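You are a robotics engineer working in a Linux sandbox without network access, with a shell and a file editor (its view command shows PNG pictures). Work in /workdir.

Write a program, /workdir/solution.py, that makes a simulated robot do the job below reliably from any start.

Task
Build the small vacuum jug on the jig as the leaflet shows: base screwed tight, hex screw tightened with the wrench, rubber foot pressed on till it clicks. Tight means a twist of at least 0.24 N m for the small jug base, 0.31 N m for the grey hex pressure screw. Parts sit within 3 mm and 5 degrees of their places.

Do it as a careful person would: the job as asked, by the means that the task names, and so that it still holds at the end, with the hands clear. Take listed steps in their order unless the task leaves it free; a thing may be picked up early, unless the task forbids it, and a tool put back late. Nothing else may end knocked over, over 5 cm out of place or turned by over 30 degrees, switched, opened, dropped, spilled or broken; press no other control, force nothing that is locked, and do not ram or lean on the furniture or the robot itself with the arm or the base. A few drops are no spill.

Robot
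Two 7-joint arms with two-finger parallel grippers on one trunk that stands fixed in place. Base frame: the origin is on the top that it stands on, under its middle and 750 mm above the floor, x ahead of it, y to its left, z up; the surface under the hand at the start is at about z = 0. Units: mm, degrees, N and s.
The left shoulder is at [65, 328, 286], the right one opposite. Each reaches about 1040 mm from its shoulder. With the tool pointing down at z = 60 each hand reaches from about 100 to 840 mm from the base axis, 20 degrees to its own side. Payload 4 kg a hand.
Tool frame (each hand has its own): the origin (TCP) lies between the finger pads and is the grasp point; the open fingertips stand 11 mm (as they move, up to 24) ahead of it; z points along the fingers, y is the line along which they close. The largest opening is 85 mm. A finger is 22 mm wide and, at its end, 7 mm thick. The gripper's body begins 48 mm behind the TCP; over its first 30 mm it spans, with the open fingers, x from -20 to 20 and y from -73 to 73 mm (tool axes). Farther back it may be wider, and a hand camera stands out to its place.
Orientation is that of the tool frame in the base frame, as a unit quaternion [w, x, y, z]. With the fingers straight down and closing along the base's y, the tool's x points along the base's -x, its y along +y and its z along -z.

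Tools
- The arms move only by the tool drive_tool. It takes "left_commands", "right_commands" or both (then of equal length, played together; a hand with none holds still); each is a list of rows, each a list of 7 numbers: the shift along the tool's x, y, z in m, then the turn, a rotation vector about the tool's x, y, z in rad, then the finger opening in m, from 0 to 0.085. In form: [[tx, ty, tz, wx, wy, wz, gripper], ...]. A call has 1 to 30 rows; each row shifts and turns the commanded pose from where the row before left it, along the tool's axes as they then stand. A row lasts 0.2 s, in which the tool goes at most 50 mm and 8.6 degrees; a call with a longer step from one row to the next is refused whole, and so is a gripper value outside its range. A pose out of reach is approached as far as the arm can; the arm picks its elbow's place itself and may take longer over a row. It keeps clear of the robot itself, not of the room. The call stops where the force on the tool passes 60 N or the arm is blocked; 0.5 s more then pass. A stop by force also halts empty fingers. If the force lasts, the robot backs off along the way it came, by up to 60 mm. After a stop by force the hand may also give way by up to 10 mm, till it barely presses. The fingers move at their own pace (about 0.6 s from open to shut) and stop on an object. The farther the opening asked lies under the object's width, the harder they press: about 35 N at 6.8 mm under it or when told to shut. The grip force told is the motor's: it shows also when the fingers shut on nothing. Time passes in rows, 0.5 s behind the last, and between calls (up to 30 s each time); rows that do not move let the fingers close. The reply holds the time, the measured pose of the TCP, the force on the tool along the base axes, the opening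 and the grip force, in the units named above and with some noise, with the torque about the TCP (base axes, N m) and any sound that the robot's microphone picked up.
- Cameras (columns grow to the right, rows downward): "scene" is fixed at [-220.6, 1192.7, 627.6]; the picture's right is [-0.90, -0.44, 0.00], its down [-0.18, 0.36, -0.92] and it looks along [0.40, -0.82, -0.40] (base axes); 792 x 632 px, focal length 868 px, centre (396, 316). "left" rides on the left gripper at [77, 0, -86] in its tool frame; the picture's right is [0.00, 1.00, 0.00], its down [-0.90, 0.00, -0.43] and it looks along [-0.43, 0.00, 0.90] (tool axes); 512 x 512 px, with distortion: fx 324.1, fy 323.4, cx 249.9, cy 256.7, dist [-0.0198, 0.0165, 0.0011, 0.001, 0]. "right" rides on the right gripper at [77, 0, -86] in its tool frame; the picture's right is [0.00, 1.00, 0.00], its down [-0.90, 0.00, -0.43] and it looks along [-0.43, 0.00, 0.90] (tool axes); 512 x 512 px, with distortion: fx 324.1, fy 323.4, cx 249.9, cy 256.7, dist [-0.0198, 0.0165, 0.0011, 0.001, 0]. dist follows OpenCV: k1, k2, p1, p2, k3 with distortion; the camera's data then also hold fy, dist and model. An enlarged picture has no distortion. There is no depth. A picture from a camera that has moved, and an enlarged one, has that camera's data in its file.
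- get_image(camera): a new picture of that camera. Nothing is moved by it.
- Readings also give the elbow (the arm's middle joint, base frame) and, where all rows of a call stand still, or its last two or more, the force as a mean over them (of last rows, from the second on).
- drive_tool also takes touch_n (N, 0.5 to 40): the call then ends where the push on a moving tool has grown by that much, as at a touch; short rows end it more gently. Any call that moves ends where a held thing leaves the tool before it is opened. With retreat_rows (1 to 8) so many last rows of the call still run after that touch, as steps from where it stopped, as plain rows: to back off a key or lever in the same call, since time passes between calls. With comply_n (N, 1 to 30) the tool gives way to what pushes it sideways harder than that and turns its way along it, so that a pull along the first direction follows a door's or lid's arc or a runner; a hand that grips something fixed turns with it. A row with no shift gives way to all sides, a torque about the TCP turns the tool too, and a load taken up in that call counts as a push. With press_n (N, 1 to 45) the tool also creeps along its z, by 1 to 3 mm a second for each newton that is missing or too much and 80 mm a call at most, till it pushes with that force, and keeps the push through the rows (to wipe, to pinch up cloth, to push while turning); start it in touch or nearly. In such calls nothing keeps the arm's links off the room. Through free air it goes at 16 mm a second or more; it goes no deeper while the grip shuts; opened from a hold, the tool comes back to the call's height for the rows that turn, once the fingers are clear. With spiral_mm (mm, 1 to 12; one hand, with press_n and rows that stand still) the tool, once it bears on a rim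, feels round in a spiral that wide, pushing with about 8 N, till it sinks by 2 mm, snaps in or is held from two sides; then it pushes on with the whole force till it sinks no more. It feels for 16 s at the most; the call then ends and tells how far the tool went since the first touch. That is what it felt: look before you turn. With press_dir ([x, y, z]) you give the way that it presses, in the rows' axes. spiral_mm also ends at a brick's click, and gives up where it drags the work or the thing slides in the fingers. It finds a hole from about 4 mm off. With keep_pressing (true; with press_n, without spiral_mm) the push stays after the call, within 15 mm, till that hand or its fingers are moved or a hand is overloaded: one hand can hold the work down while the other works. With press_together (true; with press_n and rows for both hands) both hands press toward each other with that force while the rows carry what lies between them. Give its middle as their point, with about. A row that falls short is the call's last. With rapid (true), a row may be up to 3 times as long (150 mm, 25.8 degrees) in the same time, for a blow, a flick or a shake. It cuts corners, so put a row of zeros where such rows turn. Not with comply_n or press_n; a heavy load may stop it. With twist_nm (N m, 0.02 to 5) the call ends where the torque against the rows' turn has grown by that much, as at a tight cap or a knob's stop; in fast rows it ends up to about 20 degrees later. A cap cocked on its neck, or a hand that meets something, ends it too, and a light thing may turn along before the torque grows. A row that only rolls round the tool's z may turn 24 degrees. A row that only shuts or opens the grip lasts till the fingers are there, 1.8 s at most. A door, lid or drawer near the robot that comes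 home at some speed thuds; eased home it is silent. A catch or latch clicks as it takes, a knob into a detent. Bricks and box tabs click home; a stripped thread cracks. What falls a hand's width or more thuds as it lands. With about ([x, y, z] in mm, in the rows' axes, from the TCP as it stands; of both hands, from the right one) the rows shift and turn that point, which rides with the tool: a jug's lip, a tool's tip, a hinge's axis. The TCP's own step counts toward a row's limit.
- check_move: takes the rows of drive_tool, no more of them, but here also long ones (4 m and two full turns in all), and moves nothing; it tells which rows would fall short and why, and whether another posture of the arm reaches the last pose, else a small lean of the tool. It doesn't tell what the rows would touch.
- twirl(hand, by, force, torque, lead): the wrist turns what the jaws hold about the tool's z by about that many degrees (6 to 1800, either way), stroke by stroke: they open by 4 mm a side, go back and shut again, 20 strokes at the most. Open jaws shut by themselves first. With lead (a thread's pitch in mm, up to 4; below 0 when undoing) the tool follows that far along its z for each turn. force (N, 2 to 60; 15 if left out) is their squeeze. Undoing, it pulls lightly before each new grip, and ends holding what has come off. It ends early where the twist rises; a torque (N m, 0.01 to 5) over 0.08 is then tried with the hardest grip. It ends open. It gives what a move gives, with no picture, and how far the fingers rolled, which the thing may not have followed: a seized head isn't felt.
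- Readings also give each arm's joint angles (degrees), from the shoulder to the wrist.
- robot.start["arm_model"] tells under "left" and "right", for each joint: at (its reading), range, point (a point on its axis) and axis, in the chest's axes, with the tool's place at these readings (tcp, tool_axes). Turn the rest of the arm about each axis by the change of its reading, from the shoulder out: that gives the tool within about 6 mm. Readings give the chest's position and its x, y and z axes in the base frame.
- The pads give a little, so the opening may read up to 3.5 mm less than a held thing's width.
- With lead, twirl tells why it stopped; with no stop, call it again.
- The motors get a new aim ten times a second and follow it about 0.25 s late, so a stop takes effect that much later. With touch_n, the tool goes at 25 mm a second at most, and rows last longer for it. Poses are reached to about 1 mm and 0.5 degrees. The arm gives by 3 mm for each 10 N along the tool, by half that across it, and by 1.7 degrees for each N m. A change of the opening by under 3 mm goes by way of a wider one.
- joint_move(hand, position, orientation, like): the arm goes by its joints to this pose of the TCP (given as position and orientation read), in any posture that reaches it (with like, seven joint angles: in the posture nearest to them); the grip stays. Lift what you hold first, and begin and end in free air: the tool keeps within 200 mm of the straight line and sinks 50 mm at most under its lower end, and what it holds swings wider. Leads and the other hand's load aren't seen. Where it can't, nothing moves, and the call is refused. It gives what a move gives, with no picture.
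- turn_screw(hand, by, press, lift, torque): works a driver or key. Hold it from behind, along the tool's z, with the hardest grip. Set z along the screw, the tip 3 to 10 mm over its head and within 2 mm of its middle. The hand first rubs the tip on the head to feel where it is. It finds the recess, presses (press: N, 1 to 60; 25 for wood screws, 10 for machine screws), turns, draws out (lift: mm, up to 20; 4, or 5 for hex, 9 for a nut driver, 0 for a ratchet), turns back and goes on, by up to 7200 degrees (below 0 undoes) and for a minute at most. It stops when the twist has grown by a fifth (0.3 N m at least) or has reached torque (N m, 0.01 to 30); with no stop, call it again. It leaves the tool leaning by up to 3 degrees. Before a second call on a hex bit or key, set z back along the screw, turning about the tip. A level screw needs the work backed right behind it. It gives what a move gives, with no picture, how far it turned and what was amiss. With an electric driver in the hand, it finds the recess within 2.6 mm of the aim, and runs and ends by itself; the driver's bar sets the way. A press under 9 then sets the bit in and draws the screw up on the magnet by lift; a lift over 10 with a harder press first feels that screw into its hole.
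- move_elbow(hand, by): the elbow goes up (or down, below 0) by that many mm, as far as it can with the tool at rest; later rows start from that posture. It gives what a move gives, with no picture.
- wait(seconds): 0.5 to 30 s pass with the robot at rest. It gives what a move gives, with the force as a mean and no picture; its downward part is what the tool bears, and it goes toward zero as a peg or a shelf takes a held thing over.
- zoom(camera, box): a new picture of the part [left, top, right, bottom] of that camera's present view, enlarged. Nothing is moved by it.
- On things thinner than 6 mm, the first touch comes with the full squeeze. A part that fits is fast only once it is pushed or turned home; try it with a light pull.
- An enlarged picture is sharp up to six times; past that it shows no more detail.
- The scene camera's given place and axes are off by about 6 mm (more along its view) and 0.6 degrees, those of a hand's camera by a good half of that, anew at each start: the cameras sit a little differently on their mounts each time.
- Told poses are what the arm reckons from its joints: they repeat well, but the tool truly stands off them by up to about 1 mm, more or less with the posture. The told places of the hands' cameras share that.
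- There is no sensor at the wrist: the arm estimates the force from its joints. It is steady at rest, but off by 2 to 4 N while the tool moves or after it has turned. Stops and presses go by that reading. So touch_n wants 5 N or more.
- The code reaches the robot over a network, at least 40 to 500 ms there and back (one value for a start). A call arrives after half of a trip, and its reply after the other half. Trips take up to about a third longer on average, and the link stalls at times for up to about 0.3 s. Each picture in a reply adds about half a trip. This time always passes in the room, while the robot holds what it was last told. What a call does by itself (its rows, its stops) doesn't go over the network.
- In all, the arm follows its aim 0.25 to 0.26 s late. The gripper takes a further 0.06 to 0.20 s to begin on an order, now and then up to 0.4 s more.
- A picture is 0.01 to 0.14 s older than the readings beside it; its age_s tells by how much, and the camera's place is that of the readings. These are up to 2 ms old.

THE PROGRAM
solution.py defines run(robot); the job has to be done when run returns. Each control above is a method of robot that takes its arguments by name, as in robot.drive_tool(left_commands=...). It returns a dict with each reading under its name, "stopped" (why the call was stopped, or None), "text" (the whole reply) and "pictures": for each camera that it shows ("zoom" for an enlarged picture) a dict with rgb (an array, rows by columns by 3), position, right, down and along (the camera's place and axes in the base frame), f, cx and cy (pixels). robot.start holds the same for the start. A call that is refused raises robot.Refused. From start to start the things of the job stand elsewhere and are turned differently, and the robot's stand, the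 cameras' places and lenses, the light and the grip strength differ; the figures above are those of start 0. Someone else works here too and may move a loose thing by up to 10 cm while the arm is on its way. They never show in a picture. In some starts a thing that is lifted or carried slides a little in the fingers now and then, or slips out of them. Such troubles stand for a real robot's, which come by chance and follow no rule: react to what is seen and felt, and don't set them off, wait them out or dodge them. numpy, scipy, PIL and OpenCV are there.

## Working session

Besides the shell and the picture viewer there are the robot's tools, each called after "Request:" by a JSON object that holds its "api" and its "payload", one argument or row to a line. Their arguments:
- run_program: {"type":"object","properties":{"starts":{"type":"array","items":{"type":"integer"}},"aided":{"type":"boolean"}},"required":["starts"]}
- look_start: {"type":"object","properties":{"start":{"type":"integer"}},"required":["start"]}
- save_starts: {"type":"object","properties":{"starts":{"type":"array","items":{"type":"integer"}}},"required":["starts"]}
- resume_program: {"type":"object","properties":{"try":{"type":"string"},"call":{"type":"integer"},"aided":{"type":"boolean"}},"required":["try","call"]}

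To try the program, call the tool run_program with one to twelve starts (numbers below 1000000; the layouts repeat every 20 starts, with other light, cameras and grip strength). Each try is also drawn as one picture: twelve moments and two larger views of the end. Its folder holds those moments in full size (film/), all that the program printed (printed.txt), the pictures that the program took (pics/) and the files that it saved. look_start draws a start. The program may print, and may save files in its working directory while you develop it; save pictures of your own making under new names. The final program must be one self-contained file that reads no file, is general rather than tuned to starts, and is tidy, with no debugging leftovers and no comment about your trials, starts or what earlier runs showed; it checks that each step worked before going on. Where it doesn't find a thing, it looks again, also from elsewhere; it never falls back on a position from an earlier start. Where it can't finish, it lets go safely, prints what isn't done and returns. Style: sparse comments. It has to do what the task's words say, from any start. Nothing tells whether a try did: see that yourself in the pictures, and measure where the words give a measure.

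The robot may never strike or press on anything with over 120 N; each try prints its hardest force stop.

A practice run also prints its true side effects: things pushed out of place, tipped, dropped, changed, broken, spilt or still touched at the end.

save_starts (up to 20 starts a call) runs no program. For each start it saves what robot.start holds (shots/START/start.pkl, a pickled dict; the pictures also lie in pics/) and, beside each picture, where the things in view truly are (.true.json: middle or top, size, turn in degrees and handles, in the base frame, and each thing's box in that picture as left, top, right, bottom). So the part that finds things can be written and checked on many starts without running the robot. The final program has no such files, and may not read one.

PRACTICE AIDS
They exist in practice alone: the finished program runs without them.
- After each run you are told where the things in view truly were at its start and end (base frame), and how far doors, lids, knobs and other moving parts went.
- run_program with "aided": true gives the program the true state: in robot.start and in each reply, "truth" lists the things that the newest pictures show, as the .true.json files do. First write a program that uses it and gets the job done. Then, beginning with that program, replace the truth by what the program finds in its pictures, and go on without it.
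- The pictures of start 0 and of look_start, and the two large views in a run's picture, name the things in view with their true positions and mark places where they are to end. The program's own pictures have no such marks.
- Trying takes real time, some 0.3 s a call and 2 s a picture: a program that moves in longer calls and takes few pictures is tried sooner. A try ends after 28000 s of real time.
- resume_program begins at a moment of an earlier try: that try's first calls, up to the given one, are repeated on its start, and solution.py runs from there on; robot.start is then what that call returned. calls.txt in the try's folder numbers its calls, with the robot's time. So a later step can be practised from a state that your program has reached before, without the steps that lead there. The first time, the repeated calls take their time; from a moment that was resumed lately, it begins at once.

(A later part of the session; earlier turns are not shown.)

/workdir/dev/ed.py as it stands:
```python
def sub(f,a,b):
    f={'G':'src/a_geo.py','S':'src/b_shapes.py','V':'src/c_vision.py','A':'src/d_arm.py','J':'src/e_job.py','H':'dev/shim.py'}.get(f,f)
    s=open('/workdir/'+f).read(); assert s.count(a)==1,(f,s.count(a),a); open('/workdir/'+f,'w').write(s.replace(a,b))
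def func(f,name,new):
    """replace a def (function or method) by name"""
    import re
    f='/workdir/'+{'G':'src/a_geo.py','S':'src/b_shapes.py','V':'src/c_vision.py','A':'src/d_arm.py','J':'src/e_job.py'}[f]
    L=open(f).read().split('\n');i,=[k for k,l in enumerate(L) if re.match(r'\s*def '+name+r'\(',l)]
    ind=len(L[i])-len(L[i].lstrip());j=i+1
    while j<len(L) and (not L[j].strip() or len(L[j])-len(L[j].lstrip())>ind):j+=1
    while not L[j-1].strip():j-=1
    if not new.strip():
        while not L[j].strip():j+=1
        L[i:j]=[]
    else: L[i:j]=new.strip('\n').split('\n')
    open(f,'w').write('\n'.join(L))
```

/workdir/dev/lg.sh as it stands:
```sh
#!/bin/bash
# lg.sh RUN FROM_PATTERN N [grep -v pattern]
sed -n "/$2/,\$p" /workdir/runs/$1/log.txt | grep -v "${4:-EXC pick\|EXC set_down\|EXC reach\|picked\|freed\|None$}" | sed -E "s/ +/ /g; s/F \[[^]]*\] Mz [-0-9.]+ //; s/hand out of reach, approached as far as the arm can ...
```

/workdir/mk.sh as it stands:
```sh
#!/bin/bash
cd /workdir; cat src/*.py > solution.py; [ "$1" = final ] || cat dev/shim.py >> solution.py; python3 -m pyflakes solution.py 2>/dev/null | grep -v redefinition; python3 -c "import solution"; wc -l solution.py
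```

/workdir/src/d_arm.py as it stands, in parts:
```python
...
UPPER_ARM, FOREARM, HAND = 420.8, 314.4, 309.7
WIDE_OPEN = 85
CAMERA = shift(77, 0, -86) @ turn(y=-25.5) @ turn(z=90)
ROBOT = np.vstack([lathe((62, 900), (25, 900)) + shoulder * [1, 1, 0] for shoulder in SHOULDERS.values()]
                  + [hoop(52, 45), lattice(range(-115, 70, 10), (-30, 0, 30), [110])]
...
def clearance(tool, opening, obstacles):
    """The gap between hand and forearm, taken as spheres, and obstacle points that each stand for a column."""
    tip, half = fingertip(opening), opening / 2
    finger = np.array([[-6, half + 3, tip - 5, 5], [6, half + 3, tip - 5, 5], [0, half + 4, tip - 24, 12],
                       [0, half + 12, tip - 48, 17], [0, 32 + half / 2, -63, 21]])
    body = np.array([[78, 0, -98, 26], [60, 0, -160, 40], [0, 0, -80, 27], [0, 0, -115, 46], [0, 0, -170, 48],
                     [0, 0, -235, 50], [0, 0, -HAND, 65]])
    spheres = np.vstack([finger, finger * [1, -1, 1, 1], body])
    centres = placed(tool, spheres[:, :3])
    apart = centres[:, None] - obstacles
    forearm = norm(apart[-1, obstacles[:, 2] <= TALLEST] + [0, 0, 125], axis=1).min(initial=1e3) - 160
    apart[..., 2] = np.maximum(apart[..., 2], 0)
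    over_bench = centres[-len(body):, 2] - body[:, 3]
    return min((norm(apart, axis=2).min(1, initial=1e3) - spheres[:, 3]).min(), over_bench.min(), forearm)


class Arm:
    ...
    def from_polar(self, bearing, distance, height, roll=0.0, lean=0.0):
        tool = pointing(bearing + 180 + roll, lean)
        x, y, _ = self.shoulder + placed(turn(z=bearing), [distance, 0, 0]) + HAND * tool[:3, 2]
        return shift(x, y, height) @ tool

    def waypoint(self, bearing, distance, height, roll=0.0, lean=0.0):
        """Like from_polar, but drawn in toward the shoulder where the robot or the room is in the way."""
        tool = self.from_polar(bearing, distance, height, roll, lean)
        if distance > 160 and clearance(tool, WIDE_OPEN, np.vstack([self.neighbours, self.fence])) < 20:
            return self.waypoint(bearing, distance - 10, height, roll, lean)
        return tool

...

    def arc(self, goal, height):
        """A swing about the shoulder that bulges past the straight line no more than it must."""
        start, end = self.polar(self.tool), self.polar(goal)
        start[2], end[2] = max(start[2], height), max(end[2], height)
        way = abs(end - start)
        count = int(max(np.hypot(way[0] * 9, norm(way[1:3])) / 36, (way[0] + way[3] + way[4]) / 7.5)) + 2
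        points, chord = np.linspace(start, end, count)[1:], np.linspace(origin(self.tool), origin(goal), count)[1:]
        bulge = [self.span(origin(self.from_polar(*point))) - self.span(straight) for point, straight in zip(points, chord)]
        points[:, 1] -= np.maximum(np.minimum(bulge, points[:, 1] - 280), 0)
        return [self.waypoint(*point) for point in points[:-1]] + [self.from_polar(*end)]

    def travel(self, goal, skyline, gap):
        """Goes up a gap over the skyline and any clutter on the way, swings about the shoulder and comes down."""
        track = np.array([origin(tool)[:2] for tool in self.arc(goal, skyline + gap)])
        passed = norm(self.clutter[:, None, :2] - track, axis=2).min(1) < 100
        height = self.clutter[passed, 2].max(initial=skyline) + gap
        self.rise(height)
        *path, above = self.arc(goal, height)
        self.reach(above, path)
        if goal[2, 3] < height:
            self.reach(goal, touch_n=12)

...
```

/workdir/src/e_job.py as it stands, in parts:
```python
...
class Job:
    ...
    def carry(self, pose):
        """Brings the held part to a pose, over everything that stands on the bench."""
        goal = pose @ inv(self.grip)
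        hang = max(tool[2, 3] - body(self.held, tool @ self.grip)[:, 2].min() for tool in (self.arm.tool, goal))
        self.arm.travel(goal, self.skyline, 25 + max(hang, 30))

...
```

Request:
{"api": "run_program", "payload": {
  "starts": [3,4,10,18],
  "aided": true
}}

```text
start 3: the program ran to its end; ended at 539 s after 241 calls; force stops 0; side effects: none; picture: runs/031_start3/film.png
truly, at the start (base frame, mm): small jug shell middle [253.0, 355.0, 53.0], turned -90.0 degrees; small seal ring middle [385.0, 286.0, 37.0], turned -90.0 degrees; small glass liner middle [211.0, 210.0, 66.0], turned 41.0 degrees; red rubber cushion middle [272.0, 121.0, 7.0], turned -142.0 degrees; small jug base middle [162.0, -69.0, 38.0], turned 111.0 degrees; grey hex pressure screw middle [235.0, -334.0, 11.0], turned -90.0 degrees; grey rubber foot middle [137.0, -214.0, 11.0], turned -34.0 degrees; leaflet middle [553.0, -28.0, 133.0], turned -91.0 degrees; bench socket wrench middle [369.0, -277.0, 36.0], turned -108.0 degrees
truly, at the end (base frame, mm): small jug shell middle [253.0, 355.0, 53.0], turned -90.0 degrees; small seal ring middle [385.0, 286.0, 37.0], turned -90.0 degrees; small glass liner middle [211.0, 210.0, 66.0], turned 41.0 degrees; red rubber cushion middle [272.0, 121.0, 7.0], turned -142.0 degrees; small jug base middle [162.0, -69.0, 38.0], turned 111.0 degrees; grey hex pressure screw middle [96.0, -270.0, 11.0], turned 99.0 degrees; grey rubber foot middle [137.0, -214.0, 11.0], turned -34.0 degrees; bench socket wrench middle [368.0, -275.0, 36.0], turned 72.0 degrees; leaflet middle [564.0, -27.0, 133.0], turned -88.0 degrees; box of rubber feet middle [645.0, -520.0, 35.0], turned -94.0 degrees
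OK ['via 95>95', 'search', 'via 95>0']
OK ['via 95>95', 'search', 'via 95>0']
elbow 492 cpu 59 []

start 4: the program ran to its end; ended at 563 s after 227 calls; force stops 0; side effects: sj screw on the floor; picture: runs/031_start4/film.png
truly, at the start (base frame, mm): small jug shell middle [69.0, 197.0, 53.0], turned 111.0 degrees; small seal ring middle [335.0, 336.0, 37.0], turned -90.0 degrees; small glass liner middle [366.0, -168.0, 66.0], turned -135.0 degrees; red rubber cushion middle [338.0, 151.0, 7.0], turned -83.0 degrees; small jug base middle [128.0, 2.0, 38.0], turned 41.0 degrees; grey hex pressure screw middle [163.0, -271.0, 11.0], turned -172.0 degrees; grey rubber foot middle [332.0, -464.0, 11.0], turned -140.0 degrees; leaflet middle [569.0, -10.0, 133.0], turned -90.0 degrees; bench socket wrench middle [241.0, -231.0, 36.0], turned -83.0 degrees; box of rubber feet middle [595.0, -470.0, 35.0], turned -94.0 degrees
truly, at the end (base frame, mm): small jug shell middle [69.0, 197.0, 53.0], turned 111.0 degrees; small seal ring middle [335.0, 336.0, 37.0], turned -90.0 degrees; small glass liner middle [366.0, -168.0, 66.0], turned -135.0 degrees; red rubber cushion middle [338.0, 151.0, 7.0], turned -83.0 degrees; small jug base middle [128.0, 2.0, 38.0], turned 41.0 degrees; grey rubber foot middle [332.0, -464.0, 11.0], turned -140.0 degrees; bench socket wrench middle [242.0, -232.0, 36.0], turned 97.0 degrees; leaflet middle [569.0, -10.0, 133.0], turned -90.0 degrees; box of rubber feet middle [595.0, -470.0, 35.0], turned -94.0 degrees
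OK []
OK ['via 95>95', 'moved 4', 'search', 'via 95>0', 'via 95>0', 'moved 4', 'search', 'via 95>0']
elbow 455 cpu 59 []

start 10: the program ran to its end; ended at 497 s after 199 calls; force stops 0; side effects: none; picture: runs/031_start10/film.png
truly, at the start (base frame, mm): small jug shell middle [446.0, 32.0, 53.0], turned -120.0 degrees; small seal ring middle [385.0, 286.0, 37.0], turned -90.0 degrees; small glass liner middle [498.0, 289.0, 66.0], turned 91.0 degrees; red rubber cushion middle [221.0, 108.0, 7.0], turned -96.0 degrees; small jug base middle [448.0, -120.0, 38.0], turned 149.0 degrees; grey hex pressure screw middle [275.0, -446.0, 11.0], turned 68.0 degrees; grey rubber foot middle [186.0, -337.0, 11.0], turned -72.0 degrees; bench socket wrench middle [357.0, -343.0, 36.0], turned -87.0 degrees; leaflet middle [619.0, -60.0, 133.0], turned -90.0 degrees
truly, at the end (base frame, mm): small jug shell middle [446.0, 32.0, 53.0], turned -120.0 degrees; small seal ring middle [385.0, 286.0, 37.0], turned -90.0 degrees; small glass liner middle [498.0, 289.0, 66.0], turned 91.0 degrees; red rubber cushion middle [221.0, 108.0, 7.0], turned -96.0 degrees; small jug base middle [460.0, -105.0, 38.0], turned 145.0 degrees; grey hex pressure screw middle [275.0, -446.0, 11.0], turned 68.0 degrees; grey rubber foot middle [186.0, -337.0, 11.0], turned -72.0 degrees; bench socket wrench middle [359.0, -344.0, 36.0], turned -87.0 degrees; box of rubber feet middle [645.0, -520.0, 35.0], turned -94.0 degrees; leaflet middle [619.0, -60.0, 133.0], turned -90.0 degrees
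OK []
OK ['via 95>95', 'search', 'via 95>0', 'moved base 19']
elbow 278 cpu 43 []

start 18: the program ran to its end; ended at 648 s after 246 calls; force stops 0; side effects: none; picture: runs/031_start18/film.png
truly, at the start (base frame, mm): small jug shell middle [321.0, 221.0, 53.0], turned -140.0 degrees; small glass liner middle [187.0, 286.0, 66.0], turned -157.0 degrees; small jug base middle [118.0, 4.0, 38.0], turned 171.0 degrees; grey hex pressure screw middle [19.0, -84.0, 11.0], turned -160.0 degrees; grey rubber foot middle [321.0, -328.0, 11.0], turned -28.0 degrees; box of cushions middle [555.0, 610.0, 30.0], turned -85.0 degrees; leaflet middle [519.0, 140.0, 133.0], turned -90.0 degrees; bench socket wrench middle [354.0, -123.0, 36.0], turned -72.0 degrees
truly, at the end (base frame, mm): small jug shell middle [321.0, 221.0, 53.0], turned -140.0 degrees; small glass liner middle [187.0, 286.0, 66.0], turned -157.0 degrees; red rubber cushion middle [74.0, 158.0, 7.0], turned 126.0 degrees; small jug base middle [118.0, 4.0, 38.0], turned 171.0 degrees; grey hex pressure screw middle [19.0, -84.0, 11.0], turned -160.0 degrees; grey rubber foot middle [321.0, -328.0, 11.0], turned -28.0 degrees; bench socket wrench middle [353.0, -123.0, 36.0], turned -72.0 degrees; box of rubber feet middle [545.0, -320.0, 35.0], turned -94.0 degrees; leaflet middle [528.0, 146.0, 133.0], turned -90.0 degrees
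OK ['via 95>95', 'search', 'via 95>0']
OK ['via 95>95', 'search', 'via 95>0']
elbow 477 cpu 72 []
```

```bash
cd /workdir; X='EXC pick\|EXC set_down\|EXC reach\|picked\|freed\|wrench 340\|EXC take\|wrench None\|r[1-5]: touch'; dev/lg.sh 031_start4 'MOVED wrench' 18 "$X" | cut -c1-150; echo; dev/lg.sh 031_start10 'plan wrench.*-38\]\|plan wrench.*-38.0\]' 9 "$X" | cut -c1-190; grep -h "MOVED\|leant\|at its end" runs/031*/log.txt | sed -E "s/ +/ /g" | cut -c1-150
```

```text
[141 341s] MOVED wrench [-2 -4 0] Twre[263, -198, 21] y-119 t95 z-15 tool [ 257 -188 38]
[141 341s] set [ 296 -212 23] y150 t95 ['Twre[263, -198, 21] y-119 t95 z-15']
[157 375s] spot wrench 35 [ 292 -216 23] y150 t95 ['13t95', '13t95', '13t95', '3t150'] Twre[263, -198, 21] y-119 t95 z-15 # 14
[157 375s] plan wrench 15 left pick [-87 424 33 57 -38] place [ 22 267 55 44 57] [200 180 0] y-30 t0
[163 398s] plan wrench 15 left pick [-88 420 33 58 -38] place [ 22 267 55 44 57] [200 180 0] y-30 t0
[168 411s] MOVED wrench [-1 4 -1] Twre[262, -194, 20] y-120 t95 z-4 tool [ 238 -184 113]
[168 411s] ! ['r17: touch'] [240, -184, 42] op 50 
[184 444s] spot wrench 35 [ 292 -213 23] y150 t95 ['12t95', '12t95', '12t95', '4t150'] Twre[262, -194, 20] y-120 t95 z-4 # 16
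[184 444s] plan wrench 21 left pick [ -86 428 34 -123 35] place [-81 514 54 51 -60] [ 380 -320 0] y60 t0
[194 478s] took wrench op 36 [ 64 49 -34 109 92 52 48] Twre[260, -194, 44] y-120 t95 z19
[196 486s] ! ['the right upper arm leant on something, up to 14 N'] [205, -273, 215] op 36 Twre[210, -283, 194] y23 t17 z152
[201 504s] ! ['r7: touch'] [366, -312, 52] op 36 Twre[381, -321, 36] y57 t0 z0
[206 511s] set [ 380 -320 0] y60 t0 ['Twre[379, -323, 36] y59 t0 z0']
[206 511s] plan wrench 6 right pick [ 15 389 56 44 20] place [ 50 266 56 45 20] [ 241 -233 0] y-263 t0
[215 535s] sight wrench True 0.26 [ 378 -323 0] y59 t0 d [-2 -3 0 -0] Twre[379, -323, 36] y59 t0 z0 z# 48
[218 543s] took wrench op 35 [ 11 32 -5 116 22 48 26] Twre[379, -323, 60] y59 t0 z25
[222 558s] ! ['r20: touch'] [241, -228, 57] op 35 Twre[242, -232, 36] y97 t0 z0
[226 563s] set [ 241 -233 0] y-263 t0 ['Twre[242, -232, 36] y97 t0 z0']

[59 157s] ! ['right hand out of reach, approached as far as the arm can: row 4 (row 4: joint 4 at its end (1 is at the shoulder); short by 0.0 mm and 
[178 439s] MOVED base [12.0 15.0 0.0] Tbas[460, -105, 38] y145 t0 z0 tool [ 348.3 -246.1 47.4]
[57 152s] ! ['right hand out of reach, approached as far as the arm can: row 5 (row 5: joint 4 at its end (1 is at the shoulder); short by 0.0 mm and 
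[151 391s] ! ['right hand out of reach, approached as far as the arm can: row 5 (row 5: joint 4 at its end (1 is at the shoulder); short by 2.0 mm and
[58 137s] MOVED screw [-139.0 64.0 0.0] Tscr[96, -270, 11] y99 t0 z0 tool [ 368.4 -276.6 116.4]
[155 345s] ! ['right hand out of reach, approached as far as the arm can: row 4 (row 4: joint 4 at its end (1 is at the shoulder); short by 0.0 mm and
[102 243s] MOVED screw [-271.0 -15.0 7.0] Tscr[-108, -286, 18] y99 t71 z-5 tool [ 242.2 -233.8 105.8]
[103 244s] MOVED screw [-281.0 826.0 -753.0] Tscr[-389, 540, -735] y99 t64 z-758 tool [ 241.3 -233.9 106.2]
[104 246s] MOVED screw [ 63.0 228.0 -3.0] Tscr[-326, 768, -738] y161 t61 z-761 tool [ 224.4 -235.4 137.0]
[141 341s] MOVED wrench [-2.0 -4.0 0.0] Twre[263, -198, 21] y-119 t95 z-15 tool [ 257.5 -188.8 38.3]
[168 411s] MOVED wrench [-1.0 4.0 -1.0] Twre[262, -194, 20] y-120 t95 z-4 tool [ 238.6 -184.5 113.6]
[196 486s] ! ['the right upper arm leant on something, up to 14 N'] [205.6, -273.9, 215.6] F [0.2, -1.9, -6.1] Mz 0.57 op 36.6 Twre[210, -283, 194] y2
```

```bash
cd /workdir && grep -B9 -A3 "MOVED base" runs/031_start10/log.txt | sed -E "s/ +/ /g" | cut -c1-190; ls runs/031_start10/film; grep -c . runs/031_start10/log.txt
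```

```text
[151 355s] spot wrench 340 [ 306.3 -315.5 23.8] y59.8 t95 ['13t95', '13t95', '13t95', '3t150'] Twre[323, -286, 20] y-30 t95 z-4 # 13
[157 370s] spot wrench 35 [ 305.9 -316.0 23.8] y60.0 t95 ['11t95', '11t95', '11t95', '11t95'] Twre[323, -286, 20] y-30 t95 z-4 # 14
[157 370s] plan wrench 22.9 left pick [-50.7 573.2 34.1 110.7 35.0] place [-39.2 546.4 54.7 -81.1 -60.0] [ 340.0 -260.0 0.0] y-30.0 t0
[167 403s] took wrench op 36.7 [ 38 58 -25 78 -19 36 -95] Twre[325, -283, 44] y-30 t95 z19
[173 430s] ELBOW left [478.8, 292.1, 286.9] [348.1, -245.9, 59.2] [6.5, 90.6, -75.2, 82.9, 32.3, 32.0, 69.0]
[174 432s] ELBOW left [479.0, 291.8, 281.1] [348.3, -245.6, 52.3] [6.6, 91.4, -75.0, 82.6, 32.4, 31.9, 69.6]
[174 432s] ! ['r6: touch'] [348.3, -245.6, 52.3] F [1.3, 0.3, -3.5] Mz -0.19 op 36.7 Twre[340, -259, 36] y149 t0 z0
[175 434s] ! ['r4: touch'] [348.3, -245.6, 52.3] F [0.1, 0.1, -2.1] Mz 0.0 op 36.7 Twre[340, -259, 36] y149 t0 z0
[177 437s] ELBOW left [478.9, 291.1, 278.0] [348.3, -246.1, 47.4] [6.6, 91.9, -74.9, 82.4, 32.6, 31.8, 70.0]
[178 439s] MOVED base [12.0 15.0 0.0] Tbas[460, -105, 38] y145 t0 z0 tool [ 348.3 -246.1 47.4]
[179 440s] set [ 340.0 -260.0 0.0] y-30.0 t0 ['Twre[342, -260, 36] y149 t0 z0']
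[179 440s] plan wrench 3.2 right pick [ 14.0 288.6 54.4 -44.0 0.0] place [ -2.2 298.4 54.4 95.2 0.0] [ 358.1 -341.7 0.0] y-267.0 t0
[187 464s] sight wrench True 0.23 [ 343.4 -259.4 0.0] y-31.0 t0 d [ 3.4 0.6 0.0 -1.0] Twre[342, -260, 36] y149 t0 z0 z# 40
00_0s.png
01_33s.png
02_55s.png
03_87s.png
04_111s.png
05_150s.png
06_177s.png
07_227s.png
08_268s.png
09_337s.png
10_402s.png
11_497s.png
67
```

```bash
cd /workdir && python3 - <<'E'
import sys;sys.path.insert(0,'dev')
from ed import *
sub('A','''[0, 0, -115, 46], [0, 0, -170, 48],
                     [0, 0, -235, 50]''','''[0, 0, -115, 46], [0, 0, -140, 50],
                     [0, 0, -180, 52], [0, 0, -235, 54]''')
func('A','waypoint','''
    def waypoint(self, bearing, distance, height, roll=0.0, lean=0.0, berth=BERTH):
        """Like from_polar, but drawn in toward the shoulder where the robot or the room is in the way."""
        tool = self.from_polar(bearing, distance, height, roll, lean)
        if distance > 160 and clearance(tool, WIDE_OPEN, np.vstack([self.neighbours, self.fence])) < berth:
            return self.waypoint(bearing, distance - 10, height, roll, lean, berth)
        return tool
''')
sub('A','WIDE_OPEN = 85\n','WIDE_OPEN = 85\nBERTH = 20\n')
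sub('A','def arc(self, goal, height):','def arc(self, goal, height, berth):')
sub('A','[self.waypoint(*point) for','[self.waypoint(*point, berth) for')
sub('A','def travel(self, goal, skyline, gap):','def travel(self, goal, skyline, gap, berth=BERTH):')
sub('A','self.arc(goal, skyline + gap)','self.arc(goal, skyline + gap, berth)')
sub('A','self.arc(goal, height)\n','self.arc(goal, height, berth)\n')
sub('J','25 + max(hang, 30))','25 + max(hang, 30), 60 if self.held == "wrench" else BERTH)')
E
./mk.sh
```

```text
1441 solution.py
```

Request:
{"api": "run_program", "payload": {
  "starts": [38,63,70,69,61],
  "aided": true
}}

```text
start 38: the program ran to its end; ended at 998 s after 460 calls; force stops 0; side effects: none; picture: runs/032_start38/film.png
truly, at the start (base frame, mm): small jug shell middle [321.0, 221.0, 53.0], turned -140.0 degrees; small seal ring middle [285.0, 486.0, 37.0], turned -90.0 degrees; small glass liner middle [187.0, 286.0, 66.0], turned -157.0 degrees; red rubber cushion middle [74.0, 158.0, 7.0], turned 126.0 degrees; small jug base middle [118.0, 4.0, 38.0], turned 171.0 degrees; grey hex pressure screw middle [19.0, -84.0, 11.0], turned -160.0 degrees; grey rubber foot middle [321.0, -328.0, 11.0], turned -28.0 degrees; bench socket wrench middle [354.0, -123.0, 36.0], turned -72.0 degrees; leaflet middle [519.0, 140.0, 133.0], turned -90.0 degrees
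truly, at the end (base frame, mm): small jug shell middle [225.0, 151.0, 63.0], turned -92.0 degrees; small seal ring middle [224.0, 140.0, 26.0], turned -178.0 degrees; small jug base middle [224.0, 140.0, 144.0], turned 146.0 degrees; grey rubber foot middle [224.0, 140.0, 185.0], turned -8.0 degrees; box of cushions middle [555.0, 610.0, 30.0], turned -85.0 degrees; box of rubber feet middle [545.0, -320.0, 35.0], turned -94.0 degrees
The jug is built.
elbow 490 cpu 34 ['slide wrench [ 0 -1  7 -1]'] b3 b2 b25 b60 b56 s0 w-6 w0 w4 w50 w74

start 63: the program ran to its end; ended at 1276 s after 604 calls; force stops 0; side effects: none; picture: runs/032_start63/film.png
truly, at the start (base frame, mm): small jug shell middle [253.0, 355.0, 53.0], turned -90.0 degrees; small seal ring middle [385.0, 286.0, 37.0], turned -90.0 degrees; small glass liner middle [211.0, 210.0, 66.0], turned 41.0 degrees; red rubber cushion middle [272.0, 121.0, 7.0], turned -142.0 degrees; small jug base middle [162.0, -69.0, 38.0], turned 111.0 degrees; grey hex pressure screw middle [235.0, -334.0, 11.0], turned -90.0 degrees; grey rubber foot middle [137.0, -214.0, 11.0], turned -34.0 degrees; box of cushions middle [655.0, 410.0, 30.0], turned -85.0 degrees; leaflet middle [553.0, -28.0, 133.0], turned -91.0 degrees; bench socket wrench middle [369.0, -277.0, 36.0], turned -108.0 degrees
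truly, at the end (base frame, mm): small jug shell middle [324.0, -48.0, 63.0], turned -92.0 degrees; small seal ring middle [325.0, -59.0, 26.0], turned -128.0 degrees; small jug base middle [324.0, -60.0, 144.0], turned 89.0 degrees; grey rubber foot middle [324.0, -60.0, 185.0], turned -34.0 degrees; bench socket wrench middle [369.0, -276.0, 36.0], turned -108.0 degrees
Trying again: a part slipped out of the fingers.
Trying again: a part slipped out of the fingers.
Trying again: a part slipped out of the fingers.
The jug is built.
elbow 471 cpu 93 ['slide liner [ 87  66 179 120]', 'search liner', 'via liner 90>90', 'moved liner 7', 'search liner', 'via liner 90>0', 'slide wrench [ 11 -74 180  95]', 'search wrench', 'via wrench 95>0', 'search wrench', 'via wrench 95>95', 'search wrench', 'via wrench 95>0', 'slide wrench [138  -2 196   0]', 'search wrench', 'via wrench 95>0'] b13 b-1 b38 b69 s0 w-2 w6 w14 w83 w73

start 70: the program ran to its end; ended at 819 s after 432 calls; force stops 0; side effects: none; picture: runs/032_start70/film.png
truly, at the start (base frame, mm): small jug shell middle [446.0, 32.0, 53.0], turned -120.0 degrees; small seal ring middle [385.0, 286.0, 37.0], turned -90.0 degrees; small glass liner middle [498.0, 289.0, 66.0], turned 91.0 degrees; red rubber cushion middle [221.0, 108.0, 7.0], turned -96.0 degrees; small jug base middle [448.0, -120.0, 38.0], turned 149.0 degrees; grey hex pressure screw middle [275.0, -446.0, 11.0], turned 68.0 degrees; grey rubber foot middle [186.0, -337.0, 11.0], turned -72.0 degrees; bench socket wrench middle [357.0, -343.0, 36.0], turned -87.0 degrees; leaflet middle [619.0, -60.0, 133.0], turned -90.0 degrees
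truly, at the end (base frame, mm): small jug shell middle [324.0, -49.0, 63.0], turned -92.0 degrees; small seal ring middle [324.0, -60.0, 26.0], turned -128.0 degrees; small glass liner middle [324.0, -60.0, 95.0], turned 28.0 degrees; red rubber cushion middle [324.0, -60.0, 159.0], turned -121.0 degrees; small jug base middle [324.0, -60.0, 144.0], turned 167.0 degrees; grey rubber foot middle [324.0, -60.0, 185.0], turned -31.0 degrees; bench socket wrench middle [357.0, -345.0, 36.0], turned -87.0 degrees
The jug is built.
elbow 482 cpu 32 ['slide screw [ 0 -1  3 -1]'] b6 b9 b32 b100 s-4 w5 w9 w0 w40 w68

start 69: the program ran to its end; ended at 1122 s after 622 calls; force stops 0; side effects: none; picture: runs/032_start69/film.png
truly, at the start (base frame, mm): small jug shell middle [182.0, 56.0, 53.0], turned -112.0 degrees; small seal ring middle [335.0, 436.0, 37.0], turned -90.0 degrees; small glass liner middle [271.0, 273.0, 66.0], turned 143.0 degrees; red rubber cushion middle [394.0, 140.0, 7.0], turned -52.0 degrees; small jug base middle [137.0, 240.0, 38.0], turned -95.0 degrees; grey hex pressure screw middle [378.0, 40.0, 11.0], turned 169.0 degrees; grey rubber foot middle [246.0, -278.0, 11.0], turned -81.0 degrees; bench socket wrench middle [394.0, -117.0, 36.0], turned -101.0 degrees; leaflet middle [561.0, 107.0, 133.0], turned -90.0 degrees; box of cushions middle [605.0, 560.0, 30.0], turned -85.0 degrees
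truly, at the end (base frame, mm): small jug shell middle [274.0, 101.0, 63.0], turned -92.0 degrees; small seal ring middle [274.0, 90.0, 26.0], turned -154.0 degrees; small glass liner middle [274.0, 90.0, 95.0], turned 114.0 degrees; red rubber cushion middle [274.0, 90.0, 159.0], turned -83.0 degrees; small jug base middle [274.0, 90.0, 144.0], turned -96.0 degrees; grey hex pressure screw middle [274.0, 90.0, 178.0], turned 113.0 degrees; grey rubber foot middle [274.0, 90.0, 185.0], turned -66.0 degrees
Trying again: the shell does not go into its place.
Trying again: a part slipped out of the fingers.
The jug is built.
elbow 472 cpu 64 ['slide shell [ 5  1 12  7]', 'slide shell [-2  1 -1 -4]', 'slide shell [ 1 -1 -2 -1]', 'search shell', 'moved shell 65', 'search shell', 'slide ring [-1  0 -3 -3]', 'slide ring [ 0  0 -5 -1]', 'slide foot [-26 -24 226   0]', 'search foot'] b7 b10 b41 b48 s4 w-2 w2 w0 w15 w35 w53 w49

start 61: the program ran to its end; ended at 853 s after 440 calls; force stops 0; side effects: none; picture: runs/032_start61/film.png
truly, at the start (base frame, mm): small jug shell middle [379.0, 82.0, 53.0], turned 41.0 degrees; small seal ring middle [385.0, 286.0, 37.0], turned -90.0 degrees; small glass liner middle [498.0, 293.0, 66.0], turned 16.0 degrees; red rubber cushion middle [291.0, 266.0, 7.0], turned 124.0 degrees; small jug base middle [181.0, -60.0, 38.0], turned 53.0 degrees; grey hex pressure screw middle [299.0, -450.0, 11.0], turned 169.0 degrees; grey rubber foot middle [170.0, -334.0, 11.0], turned 17.0 degrees; leaflet middle [609.0, -134.0, 133.0], turned -87.0 degrees; bench socket wrench middle [401.0, -274.0, 36.0], turned -119.0 degrees; box of rubber feet middle [645.0, -520.0, 35.0], turned -94.0 degrees
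truly, at the end (base frame, mm): small jug shell middle [325.0, -48.0, 63.0], turned -92.0 degrees; small seal ring middle [325.0, -60.0, 26.0], turned -105.0 degrees; small glass liner middle [324.0, -60.0, 95.0], turned -47.0 degrees; red rubber cushion middle [325.0, -60.0, 159.0], turned 99.0 degrees; small jug base middle [324.0, -60.0, 144.0], turned 32.0 degrees; grey rubber foot middle [324.0, -60.0, 185.0], turned -22.0 degrees; bench socket wrench middle [401.0, -273.0, 36.0], turned -119.0 degrees
The jug is built.
elbow 470 cpu 33 [] b20 b2 b43 b90 s-11 w4 w5 w6 w26 w61 w92
```

```bash
cd /workdir; X='EXC pick\|EXC set_down\|EXC reach\|picked\|freed\| 340 \|EXC take\|wrench None\|r[1-5]: touch\|EXC drive'; dev/lg.sh 032_start63 'spot wrench 35' 26 "$X" | cut -c1-150; echo; dev/lg.sh 032_start69 'took shell' 50 "$X" | cut -c1-150 | awk 'NR<9||NR>20'
```

```text
[496 1007s] spot wrench 35 [ 400 -315 23] y13 t95 ['16t95', '16t95', '16t95', '4t150'] Twre[436, -308, 21] y-76 t95 z-14 # 14
[496 1007s] plan wrench 29 right pick [ 6 523 35 7 25] place [ 103 605 52 -126 -70] [200 140 0] y60 t0
[500 1023s] ! ['r14: touch'] [453, -303, 59] op 49 
[514 1045s] spot wrench 35 [ 400 -315 23] y13 t95 ['17t95', '16t95', '16t95', '4t150'] Twre[436, -308, 21] y-76 t95 z-14 # 16
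[514 1045s] plan wrench 49 right pick [ 6 523 35 7 25] place [ 103 605 52 -126 -70] [200 140 0] y60 t0
[514 1045s] plan wrench 0 right pick [ 3 386 37 9 0] place [-20 378 37 -39 0] [ 427 -403 23] y-60 t95
[520 1068s] took wrench op 36 [ 4 32 0 117 1 31 8] Twre[436, -307, 45] y-76 t95 z11
[528 1091s] set [ 427 -403 23] y-60 t95 ['Twre[444, -436, 21] y-150 t95 z-15']
[542 1113s] spot wrench 35 [ 425 -403 23] y-59 t95 ['13t95', '13t95', '13t95', '1t0'] Twre[444, -436, 21] y-150 t95 z-15 # 18
[542 1113s] plan wrench 23 right pick [-29 556 34 -30 35] place [ 102 557 54 -109 -60] [220 180 0] y90 t0
[546 1134s] ! ['r17: touch'] [453, -452, 35] op 49 
[548 1137s] took wrench op 36 [-20 54 18 83 -29 80 -12] Twre[444, -436, 45] y-150 t95 z20
[549 1139s] SLIDE wrench [138 -2 196 0] tool [ 453 -454 276]
[549 1139s] ! ['heard: thud', 'r6: the held thing left the tool'] [453, -454, 276] op 26 Twre[445, -437, 21] y-150 t95 z-5
[565 1164s] spot wrench 35 [ 426 -404 23] y-59 t95 ['15t95', '15t95', '15t95', '2t150'] Twre[445, -437, 21] y-150 t95 z-5 # 20
[565 1164s] plan wrench 22 right pick [-29 557 34 -30 35] place [ 103 530 54 -104 -60] [220 180 0] y90 t0
[572 1186s] took wrench op 36 [-22 54 14 82 -26 80 -13] Twre[445, -438, 44] y-150 t95 z20
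[578 1213s] ! ['r6: touch'] [204, 181, 52] op 36 Twre[220, 181, 36] y-91 t0 z0
[583 1219s] set [220 180 0] y90 t0 ['Twre[221, 180, 36] y-91 t0 z0']
[583 1219s] plan wrench 4 right pick [ 72 534 54 17 0] place [ 10 313 54 62 0] [ 369 -275 0] y72 t0
[587 1232s] sight wrench True 0.24 [220 180 0] y89 t0 d [ 0 0 0 -0] Twre[221, 180, 36] y-91 t0 z0 z# 95
[590 1239s] took wrench op 36 [ 47 54 -48 84 44 61 -15] Twre[220, 180, 61] y-91 t0 z25
[595 1259s] ! ['r21: touch'] [369, -275, 54] op 36 Twre[369, -276, 36] y-108 t0 z0
[599 1264s] set [ 369 -275 0] y72 t0 ['Twre[369, -276, 36] y-108 t0 z0']
[600 1264s] sight wrench True 0.27 [ 368 -275 0] y71 t0 d [-0 0 0 -0] Twre[369, -276, 36] y-108 t0 z0 z# 96

[51 123s] took shell op 71 [ 35 23 -41 126 25 38 -22] Tshe[182, 56, 78] y-112 t0 z25
[52 124s] SLIDE shell [ 4 1 11 7] tool [177 44 254]
[55 127s] inhand shell [274 89 153] y-0 t0 [11, 9, 9, 7, 15, 15, 23, 24, 10, 10] used [ -3 0 -11 -0 -1] Tshe[276, 97, 195] y-89 t7 z135 z# 17
[58 135s] SLIDE shell [-2 0 -1 -4] tool [273 93 136]
[62 140s] ! ['r6: touch'] [273, 92, 132] op 71 Tshe[273, 102, 79] y-87 t3 z23
[68 147s] ! ['r6: touch'] [273, 92, 132] op 71 Tshe[273, 103, 79] y-87 t3 z23
[71 150s] ! ['r7: touch'] [273, 92, 131] op 71 Tshe[273, 102, 79] y-87 t3 z23
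[77 157s] ! ['r6: touch'] [272, 91, 131] op 71 Tshe[273, 102, 79] y-87 t2 z23
[145 250s] spot shell 35 [178 41 0] y-12 t0 ['16t0', '16t0', '7t0', '2t83'] Tshe[182, 53, 53] y-101 t0 z0 # 10
[145 250s] plan shell 1 left pick [-67 312 94 5 0] place [-48 322 104 -1 0] [274 89 10] y-0 t0
[148 259s] sight shell True 0.36 [179 40 0] y-11 t0 d [ 0 -0 0 0] Tshe[182, 53, 53] y-101 t0 z0 z# 25
[149 263s] MOVED shell [-35 55 0] Tshe[147, 108, 53] y-97 t0 z0 tool [178 41 168]
[151 265s] EXC close_on Blocked('the fingers did not close on the part') [61, 85]
[164 286s] spot shell 35 [144 95 0] y-6 t0 ['13t0', '5t0', '3t83', '3t83'] Tshe[147, 108, 53] y-97 t0 z0 # 12
[164 286s] plan shell 2 right pick [ 78 434 94 -15 0] place [ 63 471 104 6 0] [273 90 10] y-0 t0
[168 304s] sight shell True 0.38 [144 97 0] y-7 t0 d [-0 1 0 -0] Tshe[147, 108, 53] y-97 t0 z0 z# 32
[171 310s] took shell op 71 [ 52 37 -41 103 31 51 -44] Tshe[145, 108, 78] y-97 t0 z25
[175 315s] inhand shell [274 90 153] y-0 t0 [39, 29, 19, 14, 40, 23, 21, 12, 12, 12] used [-0 -1 0 -0 -2] Tshe[274, 101, 206] y-92 t1 z153 z# 33
[180 329s] ! ['r17: touch'] [273, 89, 105] op 71 Tshe[274, 101, 63] y-90 t0 z10
[180 329s] lowered shell True [-0 1 0] Tshe[274, 101, 63] y-90 t0 z10
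[185 333s] sight shell True 0.28 [273 90 10] y-0 t0 d [-0 0 0 -0] Tshe[275, 101, 63] y-90 t0 z10 z# 34
[185 333s] plan ring 2 left pick [ 21 292 52 -6 0] place [-48 322 139 3 0] [274 89 120] y-60 t0
[190 346s] sight ring True 0.44 [334 436 34] y0 t0 d [1 0 0 0] Trin[335, 436, 37] y-90 t0 z34 z# 35
[193 352s] took ring op 41 [-24 23 -3 132 3 25 4] Trin[335, 435, 64] y-90 t5 z59
[195 357s] SLIDE ring [-0 -0 -2 -3] tool [275 89 188]
[197 358s] inhand ring [274 89 157] y-60 t0 [34, 49, 49, 36, 48, 5] used [ 0 0 3 0 -0] Trin[274, 90, 164] y-151 t2 z160 z# 36
[200 362s] SLIDE ring [-0 -0 -5 -1] tool [274 89 155]
[201 365s] lowered ring True [-0 -0 0] Trin[274, 89, 130] y-150 t1 z126
[202 366s] ! ['heard: thud'] [274, 88, 136] op 55 
[205 368s] plan liner 3 left pick [-15 273 111 0 10] place [-46 376 140 11 10] [274 89 29] y-20 t0
[208 373s] sight liner True 0.32 [270 272 0] y0 t0 d [-0 0 0 0] Tlin[271, 273, 66] y143 t0 z0 z# 38
[211 380s] took liner op 56 [ -2 14 -20 131 6 46 -8] Tlin[271, 273, 90] y143 t0 z24
[215 384s] inhand liner [274 90 154] y-20 t0 [34, 34, 23, 18, 34, 26, 20, 13, 13, 14, 14, 12, 12, 10] used [-0 0 -0 -0 0] Tlin[275, 90, 220] y123 t0 z
[219 396s] ! ['r17: touch'] [276, 89, 140] op 56 Tlin[275, 90, 95] y123 t0 z29
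[219 396s] lowered liner True [ 0 -0 -0] Tlin[275, 90, 95] y123 t0 z29
[226 402s] sight liner True 0.25 [274 89 29] y-20 t0 d [-0 0 0 0] Tlin[275, 90, 95] y123 t0 z29 z# 40
[229 409s] ! ['r19: touch'] [273, 89, 177] op 21 
[229 409s] top liner 29 Tlin[275, 90, 95] y123 t0 z29
```

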